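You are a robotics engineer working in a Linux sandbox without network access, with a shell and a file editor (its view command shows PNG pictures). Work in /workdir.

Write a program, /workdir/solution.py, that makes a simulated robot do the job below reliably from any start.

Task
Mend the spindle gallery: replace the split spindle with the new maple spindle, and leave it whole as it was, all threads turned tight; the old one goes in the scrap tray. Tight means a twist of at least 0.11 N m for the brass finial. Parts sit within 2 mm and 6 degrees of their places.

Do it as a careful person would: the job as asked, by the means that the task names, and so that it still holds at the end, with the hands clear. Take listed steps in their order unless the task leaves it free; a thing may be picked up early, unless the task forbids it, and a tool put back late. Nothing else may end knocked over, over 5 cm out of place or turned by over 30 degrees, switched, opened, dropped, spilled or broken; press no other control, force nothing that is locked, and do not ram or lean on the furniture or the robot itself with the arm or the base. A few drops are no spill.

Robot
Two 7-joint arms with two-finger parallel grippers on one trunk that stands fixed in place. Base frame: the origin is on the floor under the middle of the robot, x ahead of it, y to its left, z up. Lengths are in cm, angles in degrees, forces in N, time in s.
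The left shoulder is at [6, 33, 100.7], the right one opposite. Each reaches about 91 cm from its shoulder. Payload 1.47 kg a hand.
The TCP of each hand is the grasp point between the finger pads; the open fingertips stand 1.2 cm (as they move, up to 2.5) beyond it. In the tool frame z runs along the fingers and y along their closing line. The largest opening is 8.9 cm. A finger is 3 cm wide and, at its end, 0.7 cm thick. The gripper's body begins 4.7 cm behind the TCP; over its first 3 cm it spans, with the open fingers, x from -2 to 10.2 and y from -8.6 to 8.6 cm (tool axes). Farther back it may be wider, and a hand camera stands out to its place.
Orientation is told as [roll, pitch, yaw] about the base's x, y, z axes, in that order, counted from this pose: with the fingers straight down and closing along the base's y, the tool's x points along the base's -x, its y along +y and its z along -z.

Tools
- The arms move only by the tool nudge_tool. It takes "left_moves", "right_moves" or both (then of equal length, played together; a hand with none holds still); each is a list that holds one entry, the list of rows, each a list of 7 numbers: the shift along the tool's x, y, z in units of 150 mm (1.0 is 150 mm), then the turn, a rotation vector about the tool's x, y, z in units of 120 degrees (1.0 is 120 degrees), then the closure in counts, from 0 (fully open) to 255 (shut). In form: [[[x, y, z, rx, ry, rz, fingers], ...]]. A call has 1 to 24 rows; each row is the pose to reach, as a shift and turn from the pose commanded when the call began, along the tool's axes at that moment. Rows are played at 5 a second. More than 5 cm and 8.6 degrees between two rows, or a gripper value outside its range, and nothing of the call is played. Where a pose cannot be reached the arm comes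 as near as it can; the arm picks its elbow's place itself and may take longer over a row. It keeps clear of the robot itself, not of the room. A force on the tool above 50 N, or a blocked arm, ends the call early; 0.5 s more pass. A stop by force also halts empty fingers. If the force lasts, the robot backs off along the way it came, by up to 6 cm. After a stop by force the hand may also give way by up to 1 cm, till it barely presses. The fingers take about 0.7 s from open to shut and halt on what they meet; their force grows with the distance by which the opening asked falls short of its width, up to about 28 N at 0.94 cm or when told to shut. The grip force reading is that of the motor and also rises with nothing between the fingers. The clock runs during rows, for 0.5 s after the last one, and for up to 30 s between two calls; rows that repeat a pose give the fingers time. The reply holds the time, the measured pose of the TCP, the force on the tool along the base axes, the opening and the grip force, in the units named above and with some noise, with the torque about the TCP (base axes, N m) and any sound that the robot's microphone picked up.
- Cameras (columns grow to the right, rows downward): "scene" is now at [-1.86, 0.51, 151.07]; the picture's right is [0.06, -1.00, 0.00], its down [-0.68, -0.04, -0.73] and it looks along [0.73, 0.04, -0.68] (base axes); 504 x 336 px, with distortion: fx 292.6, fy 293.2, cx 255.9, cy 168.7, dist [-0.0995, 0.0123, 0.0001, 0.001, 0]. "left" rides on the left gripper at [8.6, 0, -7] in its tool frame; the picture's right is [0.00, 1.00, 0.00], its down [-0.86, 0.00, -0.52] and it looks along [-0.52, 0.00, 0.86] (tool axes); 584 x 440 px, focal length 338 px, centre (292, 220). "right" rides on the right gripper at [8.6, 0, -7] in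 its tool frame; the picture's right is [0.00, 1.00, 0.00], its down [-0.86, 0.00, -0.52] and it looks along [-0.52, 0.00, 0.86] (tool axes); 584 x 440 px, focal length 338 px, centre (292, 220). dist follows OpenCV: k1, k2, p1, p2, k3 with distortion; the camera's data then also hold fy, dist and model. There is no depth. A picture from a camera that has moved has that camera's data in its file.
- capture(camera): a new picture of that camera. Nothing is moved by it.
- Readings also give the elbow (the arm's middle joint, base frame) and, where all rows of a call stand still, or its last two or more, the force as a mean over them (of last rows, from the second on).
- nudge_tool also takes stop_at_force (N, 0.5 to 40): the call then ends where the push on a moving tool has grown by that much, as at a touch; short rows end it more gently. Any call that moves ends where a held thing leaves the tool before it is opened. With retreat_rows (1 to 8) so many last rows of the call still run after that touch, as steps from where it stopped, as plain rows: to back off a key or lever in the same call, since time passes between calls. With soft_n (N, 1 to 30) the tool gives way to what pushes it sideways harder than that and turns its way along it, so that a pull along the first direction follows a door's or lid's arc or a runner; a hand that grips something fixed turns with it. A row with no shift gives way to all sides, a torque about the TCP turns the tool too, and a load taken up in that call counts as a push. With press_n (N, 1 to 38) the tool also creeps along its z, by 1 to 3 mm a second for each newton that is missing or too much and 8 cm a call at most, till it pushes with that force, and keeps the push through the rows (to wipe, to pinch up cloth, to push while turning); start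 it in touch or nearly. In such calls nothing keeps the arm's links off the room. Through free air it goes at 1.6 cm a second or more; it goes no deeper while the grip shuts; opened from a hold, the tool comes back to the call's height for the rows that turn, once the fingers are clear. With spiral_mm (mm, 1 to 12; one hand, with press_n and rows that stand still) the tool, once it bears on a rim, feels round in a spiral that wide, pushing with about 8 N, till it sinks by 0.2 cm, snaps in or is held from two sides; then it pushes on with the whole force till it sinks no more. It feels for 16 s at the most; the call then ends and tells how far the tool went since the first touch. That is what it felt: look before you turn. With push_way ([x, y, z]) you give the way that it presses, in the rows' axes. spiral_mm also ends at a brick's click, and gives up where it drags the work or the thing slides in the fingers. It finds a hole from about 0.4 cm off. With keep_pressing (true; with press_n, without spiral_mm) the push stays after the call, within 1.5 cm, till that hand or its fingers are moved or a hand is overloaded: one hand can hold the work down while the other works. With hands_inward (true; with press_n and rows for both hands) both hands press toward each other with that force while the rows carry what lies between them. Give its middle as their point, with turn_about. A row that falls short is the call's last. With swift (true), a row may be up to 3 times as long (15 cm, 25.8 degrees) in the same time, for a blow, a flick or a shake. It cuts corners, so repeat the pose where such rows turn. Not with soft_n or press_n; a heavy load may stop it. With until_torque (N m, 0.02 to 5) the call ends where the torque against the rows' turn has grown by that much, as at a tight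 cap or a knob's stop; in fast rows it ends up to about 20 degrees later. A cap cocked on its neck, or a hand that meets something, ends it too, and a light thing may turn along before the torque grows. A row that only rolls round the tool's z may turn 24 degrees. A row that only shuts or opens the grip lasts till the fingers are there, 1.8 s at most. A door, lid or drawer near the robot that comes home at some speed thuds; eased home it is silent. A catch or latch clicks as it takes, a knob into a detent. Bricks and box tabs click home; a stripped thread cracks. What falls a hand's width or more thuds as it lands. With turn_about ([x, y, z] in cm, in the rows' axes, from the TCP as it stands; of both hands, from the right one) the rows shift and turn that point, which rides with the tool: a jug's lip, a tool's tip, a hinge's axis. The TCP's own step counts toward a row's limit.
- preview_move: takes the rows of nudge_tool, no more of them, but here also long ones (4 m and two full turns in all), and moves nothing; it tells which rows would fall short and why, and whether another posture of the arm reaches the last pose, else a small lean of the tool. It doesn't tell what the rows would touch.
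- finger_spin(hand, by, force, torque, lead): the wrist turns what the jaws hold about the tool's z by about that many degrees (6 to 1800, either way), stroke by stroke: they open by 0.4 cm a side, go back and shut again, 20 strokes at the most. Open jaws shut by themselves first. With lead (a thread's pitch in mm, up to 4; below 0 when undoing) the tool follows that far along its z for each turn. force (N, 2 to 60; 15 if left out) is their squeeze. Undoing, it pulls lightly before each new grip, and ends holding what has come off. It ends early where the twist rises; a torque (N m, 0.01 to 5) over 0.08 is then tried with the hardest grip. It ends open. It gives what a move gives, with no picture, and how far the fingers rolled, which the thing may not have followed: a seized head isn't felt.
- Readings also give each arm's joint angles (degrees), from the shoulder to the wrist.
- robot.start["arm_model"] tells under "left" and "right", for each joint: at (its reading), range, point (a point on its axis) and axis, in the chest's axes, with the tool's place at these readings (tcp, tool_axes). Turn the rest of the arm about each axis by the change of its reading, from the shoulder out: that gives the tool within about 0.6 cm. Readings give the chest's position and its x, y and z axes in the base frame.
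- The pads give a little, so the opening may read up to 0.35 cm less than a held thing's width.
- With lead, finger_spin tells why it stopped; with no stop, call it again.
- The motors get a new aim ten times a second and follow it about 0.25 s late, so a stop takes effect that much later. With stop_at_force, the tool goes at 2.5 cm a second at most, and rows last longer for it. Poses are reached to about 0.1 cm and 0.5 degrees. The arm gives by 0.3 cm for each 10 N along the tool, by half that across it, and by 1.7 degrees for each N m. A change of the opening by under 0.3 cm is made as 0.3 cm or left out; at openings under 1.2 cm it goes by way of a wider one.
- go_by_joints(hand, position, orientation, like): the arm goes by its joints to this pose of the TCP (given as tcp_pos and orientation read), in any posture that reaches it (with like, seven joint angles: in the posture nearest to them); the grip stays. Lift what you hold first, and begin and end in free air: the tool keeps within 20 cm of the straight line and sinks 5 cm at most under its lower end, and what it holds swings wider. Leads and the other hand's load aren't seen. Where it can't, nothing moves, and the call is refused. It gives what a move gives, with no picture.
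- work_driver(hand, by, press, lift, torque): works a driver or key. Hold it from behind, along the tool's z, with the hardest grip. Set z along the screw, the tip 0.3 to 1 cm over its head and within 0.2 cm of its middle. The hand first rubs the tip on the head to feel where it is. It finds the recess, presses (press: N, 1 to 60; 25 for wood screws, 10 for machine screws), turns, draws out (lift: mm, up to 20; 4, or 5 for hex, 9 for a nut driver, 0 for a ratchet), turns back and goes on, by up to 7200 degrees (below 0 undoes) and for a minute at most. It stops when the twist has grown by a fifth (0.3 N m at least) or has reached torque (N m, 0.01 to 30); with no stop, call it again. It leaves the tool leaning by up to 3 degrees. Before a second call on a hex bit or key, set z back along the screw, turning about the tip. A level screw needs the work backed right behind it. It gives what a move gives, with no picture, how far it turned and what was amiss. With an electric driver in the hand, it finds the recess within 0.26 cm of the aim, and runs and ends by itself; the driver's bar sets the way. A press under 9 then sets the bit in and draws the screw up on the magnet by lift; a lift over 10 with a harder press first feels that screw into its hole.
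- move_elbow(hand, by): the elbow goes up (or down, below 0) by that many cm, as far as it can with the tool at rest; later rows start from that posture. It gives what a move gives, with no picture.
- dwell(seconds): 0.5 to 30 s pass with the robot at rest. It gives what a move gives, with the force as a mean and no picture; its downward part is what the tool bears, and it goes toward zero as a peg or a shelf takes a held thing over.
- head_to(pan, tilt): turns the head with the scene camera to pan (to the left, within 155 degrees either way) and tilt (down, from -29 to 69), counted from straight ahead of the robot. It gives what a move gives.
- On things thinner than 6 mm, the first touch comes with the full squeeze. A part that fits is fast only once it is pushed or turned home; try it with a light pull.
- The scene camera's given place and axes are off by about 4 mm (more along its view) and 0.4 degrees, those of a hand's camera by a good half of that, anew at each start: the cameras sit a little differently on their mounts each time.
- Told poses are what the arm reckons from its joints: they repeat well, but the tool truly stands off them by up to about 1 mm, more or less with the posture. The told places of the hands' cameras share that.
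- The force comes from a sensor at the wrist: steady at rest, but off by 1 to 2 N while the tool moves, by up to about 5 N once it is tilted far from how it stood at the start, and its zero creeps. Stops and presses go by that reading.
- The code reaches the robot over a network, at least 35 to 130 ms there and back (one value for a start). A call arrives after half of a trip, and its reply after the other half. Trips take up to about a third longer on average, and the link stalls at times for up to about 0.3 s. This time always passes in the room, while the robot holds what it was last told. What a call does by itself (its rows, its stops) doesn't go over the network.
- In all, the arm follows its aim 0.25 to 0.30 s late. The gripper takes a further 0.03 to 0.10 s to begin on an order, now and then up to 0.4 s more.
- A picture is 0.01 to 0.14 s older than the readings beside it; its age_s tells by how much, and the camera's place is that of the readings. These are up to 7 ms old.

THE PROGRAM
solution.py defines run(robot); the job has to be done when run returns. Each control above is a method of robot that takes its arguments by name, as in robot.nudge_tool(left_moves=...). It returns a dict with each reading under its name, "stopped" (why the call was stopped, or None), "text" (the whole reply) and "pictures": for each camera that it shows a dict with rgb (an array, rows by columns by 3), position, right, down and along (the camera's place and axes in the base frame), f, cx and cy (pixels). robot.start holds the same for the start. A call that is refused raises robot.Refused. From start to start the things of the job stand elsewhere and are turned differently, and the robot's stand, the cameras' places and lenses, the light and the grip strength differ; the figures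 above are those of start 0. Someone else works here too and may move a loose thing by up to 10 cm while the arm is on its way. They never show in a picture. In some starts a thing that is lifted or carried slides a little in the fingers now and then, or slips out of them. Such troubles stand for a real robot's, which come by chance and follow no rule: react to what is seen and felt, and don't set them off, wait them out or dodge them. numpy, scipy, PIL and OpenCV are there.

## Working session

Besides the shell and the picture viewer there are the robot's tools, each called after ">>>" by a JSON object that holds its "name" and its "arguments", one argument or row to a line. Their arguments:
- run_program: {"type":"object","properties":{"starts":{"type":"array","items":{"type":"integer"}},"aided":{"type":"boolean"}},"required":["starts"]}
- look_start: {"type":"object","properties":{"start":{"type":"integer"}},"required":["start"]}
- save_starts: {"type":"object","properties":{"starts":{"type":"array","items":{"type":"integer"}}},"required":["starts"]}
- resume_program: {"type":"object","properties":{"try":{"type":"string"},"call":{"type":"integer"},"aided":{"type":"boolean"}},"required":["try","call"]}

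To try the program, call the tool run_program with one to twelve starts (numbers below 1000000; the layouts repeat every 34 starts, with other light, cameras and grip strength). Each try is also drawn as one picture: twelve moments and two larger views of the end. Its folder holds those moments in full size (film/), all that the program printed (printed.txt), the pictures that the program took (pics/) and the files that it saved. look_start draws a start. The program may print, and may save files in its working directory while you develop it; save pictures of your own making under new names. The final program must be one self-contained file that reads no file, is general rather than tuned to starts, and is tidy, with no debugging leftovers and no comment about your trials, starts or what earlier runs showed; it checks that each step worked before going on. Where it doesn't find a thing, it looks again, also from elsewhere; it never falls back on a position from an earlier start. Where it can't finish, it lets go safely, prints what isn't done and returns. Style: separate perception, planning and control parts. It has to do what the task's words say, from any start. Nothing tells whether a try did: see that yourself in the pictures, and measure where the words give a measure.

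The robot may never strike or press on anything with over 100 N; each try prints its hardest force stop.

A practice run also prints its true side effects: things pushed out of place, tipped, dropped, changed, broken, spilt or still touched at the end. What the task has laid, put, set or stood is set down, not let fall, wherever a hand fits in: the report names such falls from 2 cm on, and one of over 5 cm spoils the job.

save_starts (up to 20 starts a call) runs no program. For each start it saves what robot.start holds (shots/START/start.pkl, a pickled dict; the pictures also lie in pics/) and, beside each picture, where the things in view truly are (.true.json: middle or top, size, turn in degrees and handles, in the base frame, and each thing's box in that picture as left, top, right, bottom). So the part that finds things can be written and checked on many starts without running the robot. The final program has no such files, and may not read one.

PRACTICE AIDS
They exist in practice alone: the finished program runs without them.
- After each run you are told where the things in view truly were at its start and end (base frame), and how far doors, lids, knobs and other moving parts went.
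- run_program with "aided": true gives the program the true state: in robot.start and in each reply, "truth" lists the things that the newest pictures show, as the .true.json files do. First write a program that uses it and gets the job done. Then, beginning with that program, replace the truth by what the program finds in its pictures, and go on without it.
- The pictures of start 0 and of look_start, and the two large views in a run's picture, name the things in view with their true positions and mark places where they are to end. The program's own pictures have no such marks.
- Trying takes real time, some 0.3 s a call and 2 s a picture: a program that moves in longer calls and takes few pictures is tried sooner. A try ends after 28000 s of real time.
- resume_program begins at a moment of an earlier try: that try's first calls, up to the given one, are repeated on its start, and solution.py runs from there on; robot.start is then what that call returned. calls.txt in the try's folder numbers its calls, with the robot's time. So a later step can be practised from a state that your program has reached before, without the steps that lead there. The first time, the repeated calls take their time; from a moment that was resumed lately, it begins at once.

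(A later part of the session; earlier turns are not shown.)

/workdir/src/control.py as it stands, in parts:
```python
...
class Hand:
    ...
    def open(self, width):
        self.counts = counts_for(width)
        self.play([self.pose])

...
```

View /workdir/pics/a.png

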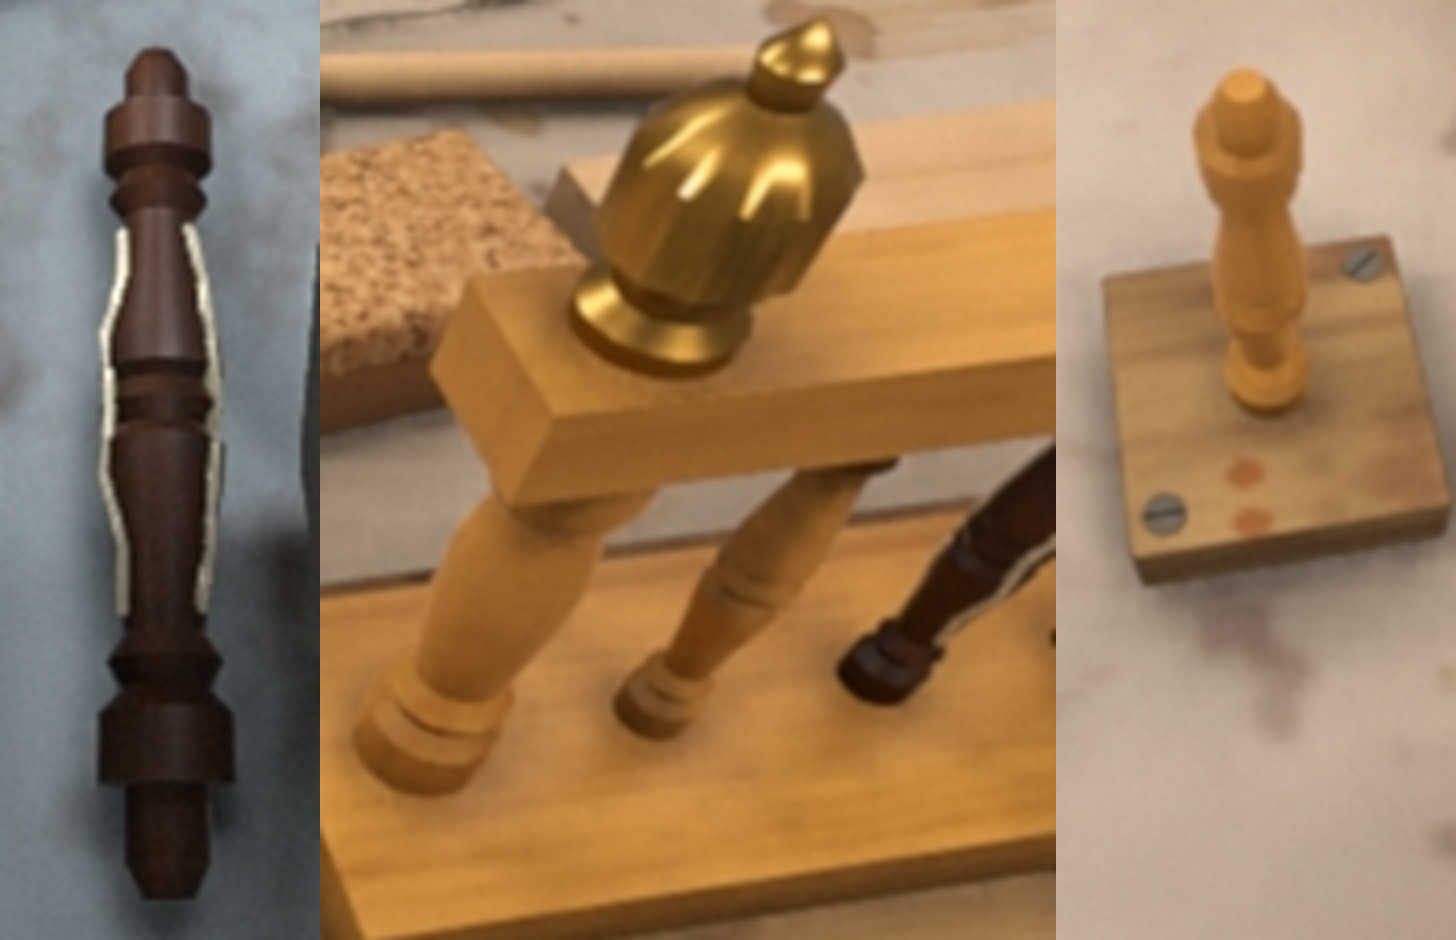

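```bash
cd /workdir; ls; ls src runs; cat src/geometry.py src/control.py
```

```text
body.py
kin.py
lib.py
mont.py
pics
runs
shots
solution.py
src
start0
truth.py
runs:
002_start1
004_start0
005_start2
006_start2
007_start2
008_start2
009_start2
010_start2
011_start2
012_start2
013_start2
014_start2
015_start0
016_start2
017_start17
017_start24
017_start8
018_start0
019_start0
020_start0
021_start1
021_start2
021_start3
022_start0
022_start1
022_start10
022_start11
022_start12
022_start3
022_start4
022_start5
022_start6
022_start7
022_start8
022_start9
023_start11
024_start2
024_start6

src:
aided.py
control.py
exp.py
geometry.py
"""Mend the spindle gallery: swap the split spindle for the new one and screw the rail down again.

Lengths are in cm, angles in degrees, forces in N and torques in N m, all in the base frame.
"""
import cv2
import numpy as np
from scipy.spatial.transform import Rotation


class Trouble(Exception):
    """A step could not be done."""


# --------------------------------------------------------------------------------------
# Geometry
# --------------------------------------------------------------------------------------

UP = np.array([0.0, 0.0, 1.0])
FINGERS_DOWN = np.diag([-1.0, 1.0, -1.0])


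def turn(axis, degrees):
    return Rotation.from_euler(axis, degrees, degrees=True).as_matrix()


def wrap(degrees, period=360.0):
    return (degrees + period / 2) % period - period / 2


def bearing(vector):
    return float(np.degrees(np.arctan2(vector[1], vector[0])))


def unit(vector):
    return vector / np.maximum(np.linalg.norm(vector, axis=-1, keepdims=True), 1e-9)


class Pose:
    """A tool pose: fingers down, leaned about their closing line, then turned about the vertical."""

    def __init__(self, p, yaw, lean=0.0):
        self.p, self.yaw, self.lean = np.array(p, float), float(yaw), float(lean)
        self.R = turn("z", yaw) @ turn("y", lean) @ FINGERS_DOWN

    @classmethod
    def holding(cls, point, yaw, lean=0.0, depth=0.0):
        """The pose that has `point` at `depth` beyond the TCP."""
        return cls(point - cls(point, yaw, lean).R[:, 2] * depth, yaw, lean)

    def shifted(self, shift):
        return Pose(self.p + shift, self.yaw, self.lean)

    def raised(self, by):
        return self.shifted(UP * by)

    def at_height(self, z):
        return self.raised(z - self.p[2])

    def toward(self, other, part):
        return Pose(self.p + part * (other.p - self.p), self.yaw + part * (other.yaw - self.yaw),
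                    self.lean + part * (other.lean - self.lean))


# --------------------------------------------------------------------------------------
# Control
# --------------------------------------------------------------------------------------

SHUT = 255
MAX_ROWS = 24


def counts_for(width):
    return int(np.clip(round((8.6 - width) * 30.4), 0, SHUT))


class Hand:
    """One arm with its gripper. `pose` is the pose it was last sent to."""

    def __init__(self, robot, side):
        self.robot, self.side = robot, side
        self.reply = robot.start
        self.counts = 0
        self.pose = Pose(self.read("tcp_pos"), 180.0)
        self._resync()

    def read(self, name):
        return np.array(self.reply[f"{self.side}_{name}"], float)

    @property
    def width(self):
        return float(self.read("width"))

    def measured(self):
        return self.read("tcp_pos"), turn("xyz", self.read("orientation")) @ FINGERS_DOWN

    def _resync(self):
        """Take the measured pose for the commanded one, as it is after a stop."""
        p, R = self.origin = self.measured()
        middle = free_yaw(self.side, p)
        yaw = middle + wrap(bearing(R[:, 1]) - 90 - middle)
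        self.pose = Pose(p, yaw, np.degrees(np.arctan2(R[2, 0], -R[2, 2])))

    def play(self, poses, **options):
        """Go through `poses`, one a row. False if the robot stopped on the way."""
        for first in range(0, len(poses), MAX_ROWS):
            part = poses[first:first + MAX_ROWS]
            p, R = self.origin
            rows = [[*(R.T @ (pose.p - p) / 15),
                     *(Rotation.from_matrix(R.T @ pose.R).as_rotvec(degrees=True) / 120), self.counts]
                    for pose in part]
            moves = {f"{self.side}_moves": [[[float(v) for v in row] for row in rows]]}
            self.reply = self.robot.nudge_tool(**moves, **options)
            self.pose, self.origin = part[-1], (part[-1].p, part[-1].R)
            if self.reply["stopped"]:
                self._resync()
                return False
        return True

    def line(self, goal, step=3.0, **options):
        """Go straight to `goal` in rows of at most `step`."""
        start = self.pose
        angle = np.hypot(goal.yaw - start.yaw, goal.lean - start.lean)
        rows = int(np.ceil(max(np.linalg.norm(goal.p - start.p) / step, angle / 7.5, 1)))
        parts = [k / rows for k in range(1, rows + 1)]
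        if rows > 2:
            parts = [0.4 / rows, *parts[:-1], 1 - 0.3 / rows, 1]
        return self.play([start.toward(goal, part) for part in parts], **options)

    def settle(self, goal):
        """Go to `goal` in free air and take out what the arm reads itself to be off."""
        if not self.line(goal):
            return False
        for _ in range(4):
            p, R = self.measured()
            angles = Rotation.from_matrix(R @ goal.R.T).as_rotvec(degrees=True)
            if np.abs(p - goal.p)[:2].max() < 0.055 and abs(p[2] - goal.p[2]) < 0.1 and np.abs(angles).max() < 0.3:
                break
            if np.linalg.norm(p - goal.p) > 1.5 or np.linalg.norm(angles) > 4:
                self._resync()
                return False
            self.origin = p, R
            if not self.play([goal]):
                return False
        return np.linalg.norm(self.read("tcp_pos") - goal.p) < 0.3

    def by_joints(self, goal, like):
        angles = Rotation.from_matrix(goal.R @ FINGERS_DOWN).as_euler("xyz", degrees=True)
        self.reply = self.robot.go_by_joints(hand=self.side, position=goal.p.tolist(),
                                             orientation=angles.tolist(), like=like)
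        self.pose = goal
        self.wrench()
        self._resync()

    def open(self, width):
        self.counts = counts_for(width)
        self.play([self.pose])

    def shut(self):
        self.counts = SHUT
        self.play([self.pose])

    def wrench(self, seconds=0.5):
        """Force and torque at rest."""
        self.reply = self.robot.dwell(seconds=seconds)
        return self.read("mean force"), self.read("wrist_torque")

    def creep(self, z, limit, zero, step=0.1):
        """Step up or down to height `z`. False where the force against that grows beyond `limit`."""
        way = np.sign(z - self.pose.p[2])
        while way * (z - self.pose.p[2]) > 1e-6:
            if not self.play([self.pose.raised(way * min(step, abs(z - self.pose.p[2])))]):
                return False
            if -way * (self.read("ft_force") - zero)[2] > limit and -way * (self.wrench()[0] - zero)[2] > limit:
                return False
        return True
```

```bash
cd /workdir; cat src/aided.py; cat mont.py; cat truth.py
```

```text
SHOULDER = {"left": np.array([6.0, 33.0, 100.7]), "right": np.array([6.0, -33.0, 100.7])}
def stretch(side, pose):
    z = pose.R[:, 2]
    v = pose.p - 24.68 * z - SHOULDER[side]
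    along = v @ z
    return float(np.hypot(along, np.linalg.norm(v - along * z) - 7.6))
def reachable(side, *poses): return all(stretch(side, p) <= 63.3 for p in poses)
def heading(side, p): return bearing(np.array(p) - SHOULDER[side])
def free_yaw(side,p): return 180+heading(side,p)
def within_reach(side, pose):
    while not reachable(side, pose):
        pose = pose.shifted(0.25 * unit((SHOULDER[side] - pose.p) * [1, 1, 0]))
    return pose
def depth_for(lean):
    l = np.radians(lean); return 2.52 - (1.3 - 1.5 * np.sin(l)) / np.cos(l)
def plan_turning(ball):
    for lean, span in ((0, 240), (10, 120), (15, 120), (15, 90), (20, 90), (25, 90)):
        for side in sorted(SHOULDER, key=lambda s: np.linalg.norm(ball - SHOULDER[s])):
            mid = 180 + heading(side, ball)
            g = lambda a: Pose.holding(ball, mid + a, lean, depth_for(lean))
            if reachable(side, g(0).raised(4), g(span / 2).raised(1.5)):
                return side, mid, lean, span
import pickle, time
class Spy:
    def __init__(s, robot): s.r = robot; s.start = robot.start; s.Refused = robot.Refused; s.last = {}; s.n = 0; s.rep = None; s.inhand = {}
    def __getattr__(s, name):
        f = getattr(s.r, name)
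        def call(**kw):
            r = f(**kw); s.n += 1
            prev = s.rep
            if 'time_s' in r: s.rep = r
            for l in r['text'].split('\n'):
                if 'sound' in l or 'heard' in l or 'thud' in l or 'left the' in l: print('  ## TEXT', s.n, l)
            if r.get('stopped') and 'torque' not in r['stopped']: print('  ## STOP', s.n, r['stopped'])
            if s.rep is None: return r
            for t in r.get('truth', []):
                if 'centre' not in t or t['name'] == 'maple spindle': continue
                c = np.array(t['centre']); key = t['name']
                if key == 'brass finial':
                    old = [(np.linalg.norm(c - v), k) for k, v in s.last.items() if k.startswith(key)]
                    key = min(old)[1] if len(old) == 2 or (old and min(old)[0] < 12) else key + str(len(old))
                near = None
                for side in ('left', 'right'):
                    p = np.array(s.rep[side + '_tcp_pos']); R = turn('xyz', s.rep[side + '_orientation']) @ FINGERS_DOWN
                    l = R.T @ (c - p)
                    if s.rep[side + '_gripper_force'] > 15 and s.rep[side + '_width'] > 0.5 and np.linalg.norm(l) < 7 and abs(l[1]) < 0.6: near = l
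                if near is not None:
                    if key in s.inhand and np.linalg.norm(near - s.inhand[key]) > 0.22: print('  ## SLIDE', s.n, name, key, s.inhand[key], near, 'tilt', t['tilt'], 't', s.rep['time_s']); s.inhand[key] = near
                    s.inhand.setdefault(key, near)
                else:
                    if key in s.last and np.linalg.norm(c - s.last[key]) > 1: print('  ## MOVED', s.n, name, key, s.last[key], c, t['yaw'], t['tilt'], 't', s.rep['time_s'], [(prev[k + '_tcp_pos'], s.rep[k + '_tcp_pos'], s.rep[k + '_width']) for k in ('left', 'right')])
                    s.inhand.pop(key, None)
                s.last[key] = c
            return r
        return call
class Job:
    def __init__(s, robot):
        s.robot = robot; s.h = {k: Hand(robot, k) for k in SHOULDER}; s.log = []; s.T = []; s.note(robot.start)
    def note(s, r): s.T = r['truth']
    def look(s, cam, tag):
        r = s.robot.capture(camera=cam); s.note(r)
        pic = dict(r['pictures'][cam]); 
        h = s.h.get(cam)
        s.log.append(dict(tag=tag, cam=cam, pic=pic, truth=r['truth'], **({k: h.reply[cam + '_' + k] for k in ('tcp_pos', 'orientation', 'width', 'joint angles')} if h else {})))
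        return r
    def get(s, name, near=None):
        c = [t for t in s.T if t['name'] == name and 'centre' in t]
        if not c: raise Trouble('no ' + name)
        if near is not None: c.sort(key=lambda t: np.linalg.norm(np.array(t['centre']) - near))
        return np.array(c[0]['centre'], float), c[0]
    def held(s, h, name, tag):
        s.look(h.side, tag)
        try: c, t = s.get(name, h.pose.p)
        except Trouble: print('  !!', tag, name, 'not in view; w', h.width); raise
        p, R = h.measured(); l = R.T @ (c - p)
        print('  ', tag, name, 't', h.reply['time_s'], 'in hand', l.round(2), 'yaw', t['yaw'], 'tilt', t['tilt'], 'w', h.width, h.read('gripper_force'))
        if h.width < 0.8: raise Trouble('lost ' + name)
        return c
    def home(s, side):
        h = s.h[side]; sg = 1 if side == 'left' else -1
        return Pose([42, 45 * sg, 110], 180 + 18 * sg)
    def go(s, h, pose, exact=False):
        ok = h.settle(pose) if exact else h.line(pose)
        if ok and np.linalg.norm(h.read('tcp_pos') - pose.p) > 0.25:
            e = h.read('tcp_pos') - pose.p; h.settle(pose); print('  off by', e, 'then', h.read('tcp_pos') - pose.p, h.read('joint angles'), stretch(h.side, pose))
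        if not ok or np.linalg.norm(h.read('tcp_pos') - pose.p) > 0.6:
            print(h.reply['text']); raise Trouble('move failed %s' % pose.p)
    def over(s, h, pose, z, exact=True):
        """up, across, down"""
        if h.pose.p[2] < z - 0.05: s.go(h, within_reach(h.side, h.pose.at_height(z)))
        s.go(h, within_reach(h.side, pose.at_height(max(z, pose.p[2]))))
        s.go(h, pose, exact)
    def use(s, side):
        for k, o in s.h.items():
            if k != side and np.linalg.norm(o.pose.p - s.home(k).p) > 1: s.over(o, s.home(k), 99, False)
        return s.h[side]
    def stroke(s, h, grip, a, b, z0, z1):
        n = int(np.ceil(abs(b - a) / (20 if grip(0, 0).lean == 0 else 7.5)))
        return [grip(a + (b - a) * k / n, z0 + (z1 - z0) * k / n) for k in range(1, n + 1)]
    def finial_off(s, ball, park):
        side, mid, lean, span = plan_turning(ball); h = s.use(side); print('finial', ball, side, mid, lean, span)
        s.over(h, within_reach(side, Pose(s.G * [1, 1, 0] + [-7, (ball[1] - s.G[1]) * 0.6, 103], mid, 31)), 99, False); s.look(side, 'overview')
        for a in (90, 0, -90):
            s.over(h, within_reach(side, Pose(ball + [0, 0, 5.8], mid + a)), 98.5, False); s.look(side, 'survey')
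        ball = s.get('brass finial', ball)[0]
        grip = lambda a, dz: Pose.holding(ball + UP * dz, mid + a, lean, depth_for(lean))
        s.over(h, grip(0, 4), 98, False); h.open(4.3); s.look(side, 'hover finial')
        s.go(h, grip(0, 0), True); h.play(s.stroke(h, grip, 0, -span / 2, 0, 0)); h.settle(grip(-span / 2, 0))
        zero = h.wrench()[0]; z = 0; turned = 0
        while True:
            h.shut(); w = h.width
            ok = h.play(s.stroke(h, grip, -span / 2, span / 2, z, z + span / 3600)); z += span / 3600; turned += span
            turned % 720 or print('  off', turned, ok, w, h.read('ft_force') - zero, h.read('wrist_torque'), (h.read('tcp_pos') - h.pose.p).round(2))
            if not ok: print(h.reply['text']); raise Trouble('stroke')
            if turned >= 2160:
                if h.creep(h.pose.p[2] + 0.9, 2.2, zero): break
                print('  still threaded', h.pose.p, h.read('ft_force') - zero); h.line(grip(span / 2, z))
                if turned > 3000: raise Trouble('stuck')
            h.open(3.7); h.play(s.stroke(h, grip, span / 2, -span / 2, z, z))
        s.held(h, 'brass finial', 'finial free')
        h.play(s.stroke(h, grip, span / 2, 0, z + 0.9, z + 0.9)); s.go(h, grip(0, 4)); s.held(h, 'brass finial', 'finial lifted')
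        yaw = 270 if side == 'left' else 90
        down = Pose.holding(park, yaw, lean, depth_for(lean))
        s.over(h, down.raised(2), 97.8); s.held(h, 'brass finial', 'finial over park')
        zero = h.wrench()[0]; s.go(h, down.raised(0.4)); print('  down', h.creep(down.p[2] - 0.5, 1.5, zero), h.pose.p[2] - down.p[2])
        h.open(4.3); s.go(h, down.raised(5)); s.look(side, 'finial parked'); print('  parked', s.get('brass finial', park)[0])
        return side, mid, lean, span
    def finial_on(s, ball, park, plan):
        side, mid, lean, span = plan; h = s.use(side)
        yaw = 270 if side == 'left' else 90
        s.over(h, within_reach(side, Pose(ball + [0, 0, 5.8], mid)), 98.5, False); s.look(side, 'stud')
        c = s.get('gallery rail')[0]; ball = np.array([c[0], c[1] + 12.8 * np.sign(ball[1] - c[1]), ball[2]])
        c = park
        for attempt in range(4):
            s.over(h, Pose.holding(c + UP * 14, yaw, lean, depth_for(lean)), 97, False); s.look(side, 'find finial')
            c, t = s.get('brass finial', c); print('  finial at', c - park, t['tilt'])
            down = Pose.holding(c, yaw, lean, depth_for(lean))
            h.open(4.3); s.go(h, down.raised(14)); s.go(h, down.raised(5)); s.look(side, 'near finial')
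            if np.linalg.norm(s.get('brass finial', c)[0] - c) > 0.3: continue
            if not h.line(down, step=0.5, stop_at_force=6): print('  touched', h.pose.p); continue
            s.go(h, down, True); s.look(side, 'at finial')
            try:
                if np.linalg.norm(s.get('brass finial', c)[0] - c) < 0.3: break
            except Trouble: pass
        h.shut(); s.go(h, down.raised(2)); s.held(h, 'brass finial', 'finial picked')
        grip = lambda a, dz: Pose.holding(ball + UP * dz, mid + a, lean, depth_for(lean))
        s.over(h, grip(0, 4), 97.8, False); s.go(h, grip(0, 2)); h.play(s.stroke(h, grip, 0, span / 2, 2, 2)); h.settle(grip(span / 2, 1.8))
        c = s.held(h, 'brass finial', 'finial over stud')
        zero = h.wrench()[0]
        h.creep(grip(0, 0.2).p[2], 1.5, zero); z = h.pose.p[2] - grip(0, 0).p[2]; print('  on stud', z, h.read('ft_force') - zero)
        s.held(h, 'brass finial', 'finial on stud')
        if z > 0.8: raise Trouble('finial not in')
        turned = 0
        while turned < 3000:
            z1 = max(z - span / 3600, 0)
            ok = h.play(s.stroke(h, grip, span / 2, -span / 2, z, z1), **({'until_torque': 0.07} if turned + span > 1700 else {})); z = z1; turned += span
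            (ok and turned % 720) or print('  on', turned, ok, h.width, h.read('ft_force') - zero, h.read('wrist_torque'), (h.read('tcp_pos') - h.pose.p).round(2))
            if not ok: print(h.reply['stopped'], h.pose.yaw - mid); break
            h.open(3.7); h.play(s.stroke(h, grip, -span / 2, span / 2, z, z)); h.shut()
        a = h.pose.yaw - mid; h.open(3.7); back = 45 * np.floor((span / 2 - a) / 45); back = min(back, 90)
        h.play(s.stroke(h, grip, a, a + back + 0.01, 0, 0)); a += back
        T0 = np.mean([h.wrench()[1][2] for _ in range(4)]); h.shut()
        for k in range(15):
            a -= 4; h.play([grip(a, 0)]); T = np.mean([h.wrench()[1][2] for _ in range(3)]) - T0
            print('   tight', round(a), round(T, 3), h.read('mean force') - zero)
            if T > 0.15: break
        h.open(4.3); h.play(s.stroke(h, grip, a, 0, 0, 0)); s.go(h, grip(0, 4)); s.look(side, 'finial on'); print('  ', s.get('brass finial', ball)[1])
    def run(s):
        for side, h in s.h.items():
            sg = 1 if side == 'left' else -1; home = s.home(side)
            h.by_joints(home, [-18.0, 15, 0, 100, 0, 65, 0])
            print(side, h.read('joint angles'))
        s.look('scene', 'scene')
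        s.G = G = s.get('gallery rail')[0]; g = G * [1, 1, 0]
        balls = [g + [0, y, 92.7] for y in (-12.8, 12.8)]; parks = [g + [-12, y, 81.7] for y in (-13, 24)]
        plans = [s.finial_off(b, p) for b, p in zip(balls, parks)]
        side = 'left'; h = s.use(side)
        rg = lambda c, yaw=90: Pose.holding(c + turn('z', yaw - 90) @ [0, -3.5, 0.1], yaw, 25, 2.52)
        s.over(h, rg(g + [0, 0, 96.5]), 98); s.look(side, 'hover rail')
        c = s.get('gallery rail')[0]; seat = rg(c)
        h.open(4.5); s.go(h, seat.raised(3)); s.go(h, seat, True); zero = h.wrench()[0]; h.shut(); print('  grip', h.read('ft_force') - zero, h.read('wrist_torque'))
        print('  lift', h.creep(seat.p[2] + 2.6, 3, zero, 0.2), h.read('ft_force') - zero); s.go(h, seat.raised(3.2)); s.held(h, 'gallery rail', 'rail lifted')
        down = rg(g + [-12, 5, 80.7]); s.over(h, down.raised(2), seat.p[2] + 3.2); s.held(h, 'gallery rail', 'rail over park')
        zero = h.wrench()[0]; s.go(h, down.raised(0.5)); print('  down', h.creep(down.p[2] - 0.5, 1.5, zero), h.pose.p[2] - down.p[2])
        h.open(4.5); s.go(h, down.raised(5)); s.look(side, 'rail parked'); s.go(h, down.raised(16))
        # split spindle
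        h = s.use('left'); s.over(h, within_reach('left', Pose(g + [-8, 6, 100], 270)), 96, False); s.look('left', 'spindles')
        sock = s.get('split spindle')[0]; seat2 = Pose(sock + [0, 0, 2.6], 270)
        s.over(h, within_reach('left', seat2.raised(7)), 95.5); s.look('left', 'hover split'); h.open(3.4); s.go(h, seat2.raised(4.6)); s.go(h, seat2, True)
        zero = h.wrench()[0]; h.shut(); print('  lift', h.creep(seat2.p[2] + 1.2, 3, zero, 0.2)); s.go(h, seat2.raised(2.2)); s.held(h, 'split spindle', 'split lifted')
        s.go(h, seat2.shifted([-9, 0, 2.2])); s.held(h, 'split spindle', 'split out')
        tray = g + [-3, -24.5, 80.4]
        hd = -10 if reachable('left', Pose.holding(tray + [4.5, 0, 9], 170, 62, 7)) else -25
        way = turn('z', hd) @ [1, 0, 0]
        s.go(h, within_reach('left', Pose(g + [-10, 0, 102], 250))); s.go(h, Pose(g + [-12, -12, 102], 180 + hd, 40)); s.held(h, 'split spindle', 'split carried')
        s.go(h, Pose.holding(tray + way * 4.5 + UP * 8, 180 + hd, 62, 7)); s.held(h, 'split spindle', 'split over tray')
        c = s.get('scrap tray')[0]; print('  tray', c - tray); tray = np.array([c[0], c[1], 80.4])
        down = Pose.holding(tray + way * 4.5, 180 + hd, 62, 7); s.go(h, down.raised(4)); s.go(h, down.raised(0.8)); zero = h.wrench()[0]
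        print('  down', h.creep(down.p[2] - 0.3, 1.5, zero, 0.15), h.pose.p[2] - down.p[2]); h.open(3.0); s.go(h, down.raised(9)); s.look('left', 'in tray'); print('  ', s.get('split spindle')[1])
        s.go(h, Pose(g + [-12, -12, 102], 180 + hd, 40)); s.go(h, Pose(g + [-12, 5, 101], 230, 10))
        spare = g + [-3, 23.5, 85.1]
        s.over(h, within_reach('left', Pose(spare + [-3, 0, 12], 180)), 99, False); s.look('left', 'spare')
        s.over(h, Pose(spare + [0, 0, 9.6], 270), 97); s.look('left', 'hover spare'); c, t = s.get('new maple spindle'); print('  spare', c - spare, t['tilt'])
        pick = Pose(c + [0, 0, 2.6], 270); h.open(3.4); s.go(h, pick.raised(4.6)); s.go(h, pick, True); zero = h.wrench()[0]; h.shut()
        print('  lift', h.creep(pick.p[2] + 1.2, 3, zero, 0.2)); s.go(h, pick.raised(3.4)); s.held(h, 'new maple spindle', 'spare lifted')
        s.go(h, h.pose.shifted([-3.5, -3.5, 0])); s.go(h, seat2.shifted([-6.5, 0, 2.4])); s.held(h, 'new maple spindle', 'spare carried')
        s.go(h, seat2.raised(2.2)); s.go(h, seat2.raised(1.4), True); s.held(h, 'new maple spindle', 'spare over socket')
        zero = h.wrench()[0]; h.creep(seat2.p[2] - 0.4, 1.5, zero); print('  seated', h.pose.p[2] - seat2.p[2], h.read('ft_force') - zero); s.held(h, 'new maple spindle', 'spare seated')
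        if h.pose.p[2] - seat2.p[2] > 0.4: raise Trouble('spindle not in')
        h.open(3.4); s.go(h, within_reach('left', seat2.raised(7))); s.look('left', 'spare in'); print('  ', s.get('new maple spindle')[1])
        s.over(h, rg(g + [0, 0, 96.5]), 97); s.look(side, 'studs'); c = g + [-12, 5, 80.7]
        for attempt in range(4):
            s.over(h, rg(c + UP * 17), 97, False); s.look(side, 'find rail'); c, t = s.get('gallery rail'); print('  rail', c - g, t['yaw'], t['tilt'])
            down = rg(c, 90 + wrap(t['yaw'] + 90, 180)); h.open(4.5); s.go(h, down.raised(17)); s.go(h, down.raised(4)); s.look(side, 'near rail')
            if np.linalg.norm(s.get('gallery rail')[0] - c) > 0.3: continue
            if not h.line(down, step=0.5, stop_at_force=6): print('  touched', h.pose.p); continue
            s.go(h, down, True); s.look(side, 'at rail')
            try:
                if np.linalg.norm(s.get('gallery rail')[0] - c) < 0.3: break
            except Trouble: pass
        h.shut(); s.go(h, down.raised(2)); s.held(h, 'gallery rail', 'rail picked')
        s.over(h, seat.raised(2.8), seat.p[2] + 3.2); s.held(h, 'gallery rail', 'rail over studs')
        zero = h.wrench()[0]; h.creep(seat.p[2] - 0.4, 2, zero); print('  seated', h.pose.p[2] - seat.p[2], h.read('ft_force') - zero, h.read('wrist_torque')); s.held(h, 'gallery rail', 'rail seated')
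        if h.pose.p[2] - seat.p[2] > 0.3: raise Trouble('rail not on')
        h.open(4.5); s.go(h, within_reach(side, seat.raised(6))); s.look(side, 'rail on')
        for b, p, plan in list(zip(balls, parks, plans))[::-1]: s.finial_on(b, p, plan)
        s.use(None if False else 'left'); s.use('right'); s.look('scene', 'end')
def run(robot):
    np.set_printoptions(precision=2, suppress=True)
    j = Job(Spy(robot))
    try: j.run()
    except Trouble as e:
        print('TROUBLE', e)
        for c in ('left', 'right', 'scene'): j.look(c, 'trouble'); pass
    finally: pickle.dump(j.log, open('log.pkl', 'wb'))
import cv2,glob,numpy as np,sys
d=sys.argv[1]; sel=sys.argv[2:] 
fs=sorted(f for f in glob.glob(d+'/pics/*.png') if '000_' not in f)
if sel: fs=[fs[int(i)] for i in sel]
ims=[]
for f in fs:
    im=cv2.resize(cv2.imread(f),(584,440)); cv2.putText(im,f.split('/')[-1],(5,20),0,0.6,(0,0,255),2); ims.append(im)
c=2 if len(ims)<=4 else 3
while len(ims)%c: ims.append(ims[0]*0)
cv2.imwrite('pics/a.png',np.vstack([np.hstack(ims[i:i+c]) for i in range(0,len(ims),c)]))
import json,pickle,numpy as np
def truth(s):
    out=[]
    for c in ('scene','left','right'):
        for t in json.load(open(f'shots/{s}/pics/000_{c}.true.json'))['things']:
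            p=t.get('centre',t.get('top'))
            if not any(o['name']==t['name'] and o.get('centre',o.get('top'))==p for o in out): out.append(t)
    return out
if __name__=='__main__':
  for s in range(34):
    T=truth(s)
    d=pickle.load(open(f'shots/{s}/start.pkl','rb'))
    print('---',s,d['head pan, tilt'],d['left_tcp_pos'],d['right_tcp_pos'],d['chest position'])
    for t in sorted(T,key=lambda t:t['name']):
        if t['name']=='maple spindle': continue
        print('   ',t['name'],t.get('centre',t.get('top')),t['size'],t['yaw'],t.get('foot_top_z'))
    print('    n',sum(t['name']=='maple spindle' for t in T))
```

```bash
cd /workdir; python3 -c "
import pickle,numpy as np
L=pickle.load(open('runs/022_start11/log.pkl','rb'))
for i,e in enumerate(L): print(i,e['tag'],e['cam'],e.get('tcp_pos'),e.get('orientation'),e.get('width'))
print(L[1]['pic'].keys()); print({k:v for k,v in L[1]['pic'].items() if k!='rgb'})
print({k:v for k,v in L[0]['pic'].items() if k!='rgb'})
for t in L[0]['truth']: print(t)
"
cat > vw.py <<'E'
import pickle,sys,cv2,numpy as np
def load(r): return pickle.load(open(f'/workdir/runs/{r}/log.pkl','rb'))
def sheet(ims,c=None,name='a'):
    c=c or (2 if len(ims)<=4 else 3)
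    H=max(i.shape[0] for i in ims);W=max(i.shape[1] for i in ims)
    ims=[cv2.copyMakeBorder(i,0,H-i.shape[0],0,W-i.shape[1],0) for i in ims]
    while len(ims)%c: ims.append(ims[0]*0)
    cv2.imwrite(f'/workdir/pics/{name}.png',np.vstack([np.hstack(ims[i:i+c]) for i in range(0,len(ims),c)])[...,::-1])
def lab(im,t):
    im=np.ascontiguousarray(im).copy(); cv2.putText(im,t,(5,18),0,0.55,(255,0,0),2); return im
if __name__=='__main__':
    L=load(sys.argv[1]); sheet([lab(L[int(i)]['pic']['rgb'],i+' '+L[int(i)]['tag']) for i in sys.argv[2:]])
E
python3 vw.py 022_start11 0 1 2 3 4 5 6 7 9
```

```text
0 scene scene None None None
1 overview right [48.04, 3.31, 102.88] [0.3, 30.8, -147.6] 8.87
2 survey right [55.05, -1.86, 98.39] [-0.3, -0.2, -57.6] 8.87
3 survey right [55.08, -1.88, 98.33] [-0.1, -0.2, -147.5] 8.87
4 survey right [55.12, -1.85, 98.4] [0.2, -0.1, 122.6] 8.87
5 hover finial right [55.07, -1.85, 97.81] [0.2, -0.1, -147.6] 4.31
6 finial free right [54.98, -1.81, 95.51] [0.1, 0.0, -27.5] 2.28
7 finial lifted right [55.0, -1.8, 98.05] [-0.1, 0.1, -147.6] 2.28
8 finial over park right [43.02, -1.97, 84.93] [-0.3, -0.1, 90.2] 2.28
9 finial parked right [42.95, -1.95, 87.95] [-0.3, -0.1, 90.0] 4.35
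10 overview left [48.05, 18.68, 103.05] [0.1, 31.0, 169.6] 8.87
11 survey left [55.03, 23.81, 98.53] [0.1, 0.0, -100.7] 8.87
12 survey left [55.08, 23.79, 98.54] [-0.1, 0.1, 169.7] 8.87
13 survey left [55.08, 23.82, 98.55] [-0.2, 0.1, 79.8] 8.87
14 hover finial left [55.05, 23.81, 97.91] [-0.1, 0.1, 169.5] 4.35
15 finial free left [54.99, 23.79, 95.4] [0.1, -0.2, -70.7] 2.2
16 finial lifted left [55.07, 23.88, 97.93] [0.4, 0.0, 169.5] 2.2
17 finial over park left [43.03, 35.04, 84.92] [0.2, 0.1, -90.2] 2.2
18 finial parked left [43.02, 34.98, 87.94] [0.3, 0.1, -90.2] 4.28
19 hover rail left [55.02, 8.58, 98.9] [0.1, 24.9, 90.0] 4.28
20 rail lifted left [54.88, 8.75, 95.8] [-0.1, 25.0, 89.8] 2.6
21 rail over park left [43.04, 13.63, 85.07] [-0.3, 25.3, 89.9] 2.6
22 rail parked left [43.05, 13.61, 88.07] [-0.3, 25.1, 89.9] 4.52
23 spindles left [47.03, 17.02, 100.01] [0.1, 0.0, -90.0] 4.52
24 hover split left [55.0, 15.3, 95.74] [0.1, 0.0, -90.0] 4.52
25 split lifted left [54.97, 15.25, 90.95] [0.1, 0.0, -90.0] 1.31
26 split out left [46.0, 15.31, 90.9] [0.1, 0.0, -89.9] 1.31
27 split carried left [42.95, -0.95, 102.02] [0.2, 39.9, 170.4] 1.31
28 split over tray left [50.31, -13.29, 91.76] [0.7, 62.1, 170.6] 1.31
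29 in tray left [50.29, -13.25, 92.78] [0.1, 61.8, 170.1] 3.0
30 spare left [49.01, 34.48, 97.08] [0.3, 0.3, -180.0] 3.0
31 hover spare left [52.01, 34.51, 94.72] [-0.3, 0.1, -90.1] 3.0
32 spare lifted left [51.97, 34.58, 91.23] [0.0, 0.2, -89.9] 1.31
33 spare carried left [48.52, 15.31, 91.09] [0.0, 0.1, -90.0] 1.31
34 spare over socket left [54.95, 15.25, 90.0] [-0.1, 0.1, -90.0] 1.31
35 spare seated left [54.97, 15.31, 88.8] [0.1, -0.3, -89.9] 1.31
36 spare in left [54.94, 15.28, 95.7] [0.1, -0.3, -90.0] 3.4
37 studs left [54.97, 8.58, 98.83] [0.0, 25.2, 90.0] 3.4
38 find rail left [42.99, 13.54, 100.07] [0.0, 25.2, 90.1] 3.4
39 near rail left [42.91, 13.52, 87.06] [0.0, 25.2, 90.0] 4.48
40 at rail left [42.97, 13.61, 83.11] [0.0, 25.2, 90.0] 4.48
41 rail picked left [43.0, 13.64, 85.06] [0.0, 24.9, 90.1] 2.6
42 rail over studs left [55.02, 8.69, 95.46] [0.0, 24.9, 90.0] 2.6
43 rail seated left [55.02, 8.61, 92.72] [-0.1, 25.1, 90.0] 2.6
44 rail on left [54.98, 8.62, 98.74] [-0.1, 25.1, 90.0] 4.52
45 stud left [54.97, 23.77, 98.5] [-0.1, 0.1, 169.3] 4.52
46 find finial left [42.96, 34.95, 96.99] [0.1, -0.1, -90.0] 4.52
47 near finial left [43.01, 35.09, 88.01] [0.0, -0.1, -90.0] 4.2
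48 at finial left [43.02, 35.11, 82.96] [0.1, -0.1, -90.0] 4.2
49 finial picked left [42.96, 35.05, 84.97] [0.2, -0.1, -90.0] 2.2
50 finial over stud left [54.96, 23.87, 95.75] [-0.1, 0.1, -70.8] 2.2
51 finial on stud left [54.99, 23.82, 94.6] [0.0, 0.0, -70.8] 2.2
52 finial on left [54.97, 23.83, 97.93] [-0.1, 0.2, 169.4] 4.31
53 stud right [54.86, -1.78, 98.59] [0.0, 0.5, -147.3] 4.35
54 find finial right [42.89, -2.0, 96.92] [-0.4, 0.0, 90.2] 4.35
55 near finial right [43.04, -2.0, 87.93] [-0.3, 0.1, 90.2] 4.35
56 at finial right [43.14, -2.03, 82.87] [0.1, 0.1, 90.2] 4.35
57 finial picked right [43.1, -2.02, 84.85] [-0.2, 0.3, 90.1] 2.28
58 finial over stud right [55.01, -1.69, 95.71] [-0.1, -0.2, -27.3] 2.28
59 finial on stud right [54.99, -1.7, 94.74] [-0.1, -0.2, -27.3] 2.28
60 finial on right [55.01, -1.75, 97.93] [-0.1, 0.0, -147.1] 4.31
61 end scene None None None
dict_keys(['position', 'right', 'down', 'along', 'f', 'cx', 'cy', 'age_s', 'rgb'])
{'position': array([ 51.17,   5.4 , 113.23]), 'right': array([ 0.5332, -0.846 ,  0.0032]), 'down': array([-0.846 , -0.5331,  0.0054]), 'along': array([-0.0028, -0.0055, -1.    ]), 'f': 338.5, 'cx': 292.0, 'cy': 220.0, 'age_s': 0.05}
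{'position': array([ -2.41,   1.02, 150.23]), 'right': array([ 0.1292, -0.9916,  0.    ]), 'down': array([-0.7504, -0.0978, -0.6537]), 'along': array([ 0.6482,  0.0845, -0.7568]), 'f': 253.3, 'cx': 255.9, 'cy': 168.7, 'fy': 253.7, 'dist': array([-0.0995,  0.0123,  0.0001,  0.001 ,  0.    ]), 'model': 'radial', 'age_s': 0.044}
{'name': 'maple spindle', 'centre': [55.0, 19.5, 86.1], 'size': [1.3, 1.3, 8.8], 'yaw': -90.0, 'tilt': 0, 'foot_top_z': [81.7, 90.5]}
{'name': 'new maple spindle', 'centre': [52.0, 34.5, 85.1], 'size': [1.3, 1.3, 8.8], 'yaw': -90.0, 'tilt': 0, 'foot_top_z': [80.7, 89.5]}
{'name': 'maple spindle', 'centre': [55.0, 11.0, 86.1], 'size': [1.3, 1.3, 8.8], 'yaw': -90.0, 'tilt': 0, 'foot_top_z': [81.7, 90.5]}
{'name': 'maple spindle', 'centre': [55.0, 6.7, 86.1], 'size': [1.3, 1.3, 8.8], 'yaw': -90.0, 'tilt': 0, 'foot_top_z': [81.7, 90.5]}
{'name': 'maple spindle', 'centre': [55.0, 2.5, 86.1], 'size': [1.3, 1.3, 8.8], 'yaw': -90.0, 'tilt': 0, 'foot_top_z': [81.7, 90.5]}
{'name': 'gallery rail', 'centre': [55.0, 11.0, 90.3], 'size': [29.2, 2.6, 1.4], 'yaw': -90.0, 'tilt': 0, 'foot_top_z': [89.6, 91.0]}
{'name': 'brass finial', 'centre': [55.0, 23.8, 92.7], 'size': [2.3, 2.3, 3.5], 'yaw': -90.0, 'tilt': 0, 'foot_top_z': [91.0, 94.5]}
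{'name': 'brass finial', 'centre': [55.0, -1.8, 92.7], 'size': [2.3, 2.3, 3.5], 'yaw': -90.0, 'tilt': 0, 'foot_top_z': [91.0, 94.5]}
{'name': 'split spindle', 'centre': [55.0, 15.2, 86.1], 'size': [1.3, 1.3, 8.8], 'yaw': -90.0, 'tilt': 0, 'foot_top_z': [81.7, 90.5]}
{'name': 'scrap tray', 'top': [52.0, -13.5, 80.4], 'size': [8.4, 14.4], 'yaw': -90.0}
{'name': 'lid', 'centre': [70.5, -15.5, 99.3], 'size': [4.0, 4.0, 1.6], 'yaw': -110.0, 'tilt': 0, 'foot_top_z': [98.5, 100.1]}
{'name': 'scrap tray', 'centre': [52.0, -13.5, 81.2], 'size': [9.0, 15.0, 2.5], 'yaw': -90.0, 'tilt': 0, 'foot_top_z': [80.0, 82.5]}
{'name': 'dyed maple slat', 'centre': [71.0, 65.5, 82.8], 'size': [54.0, 8.0, 1.2], 'yaw': -90.0, 'tilt': 0, 'foot_top_z': [82.2, 83.4]}
```

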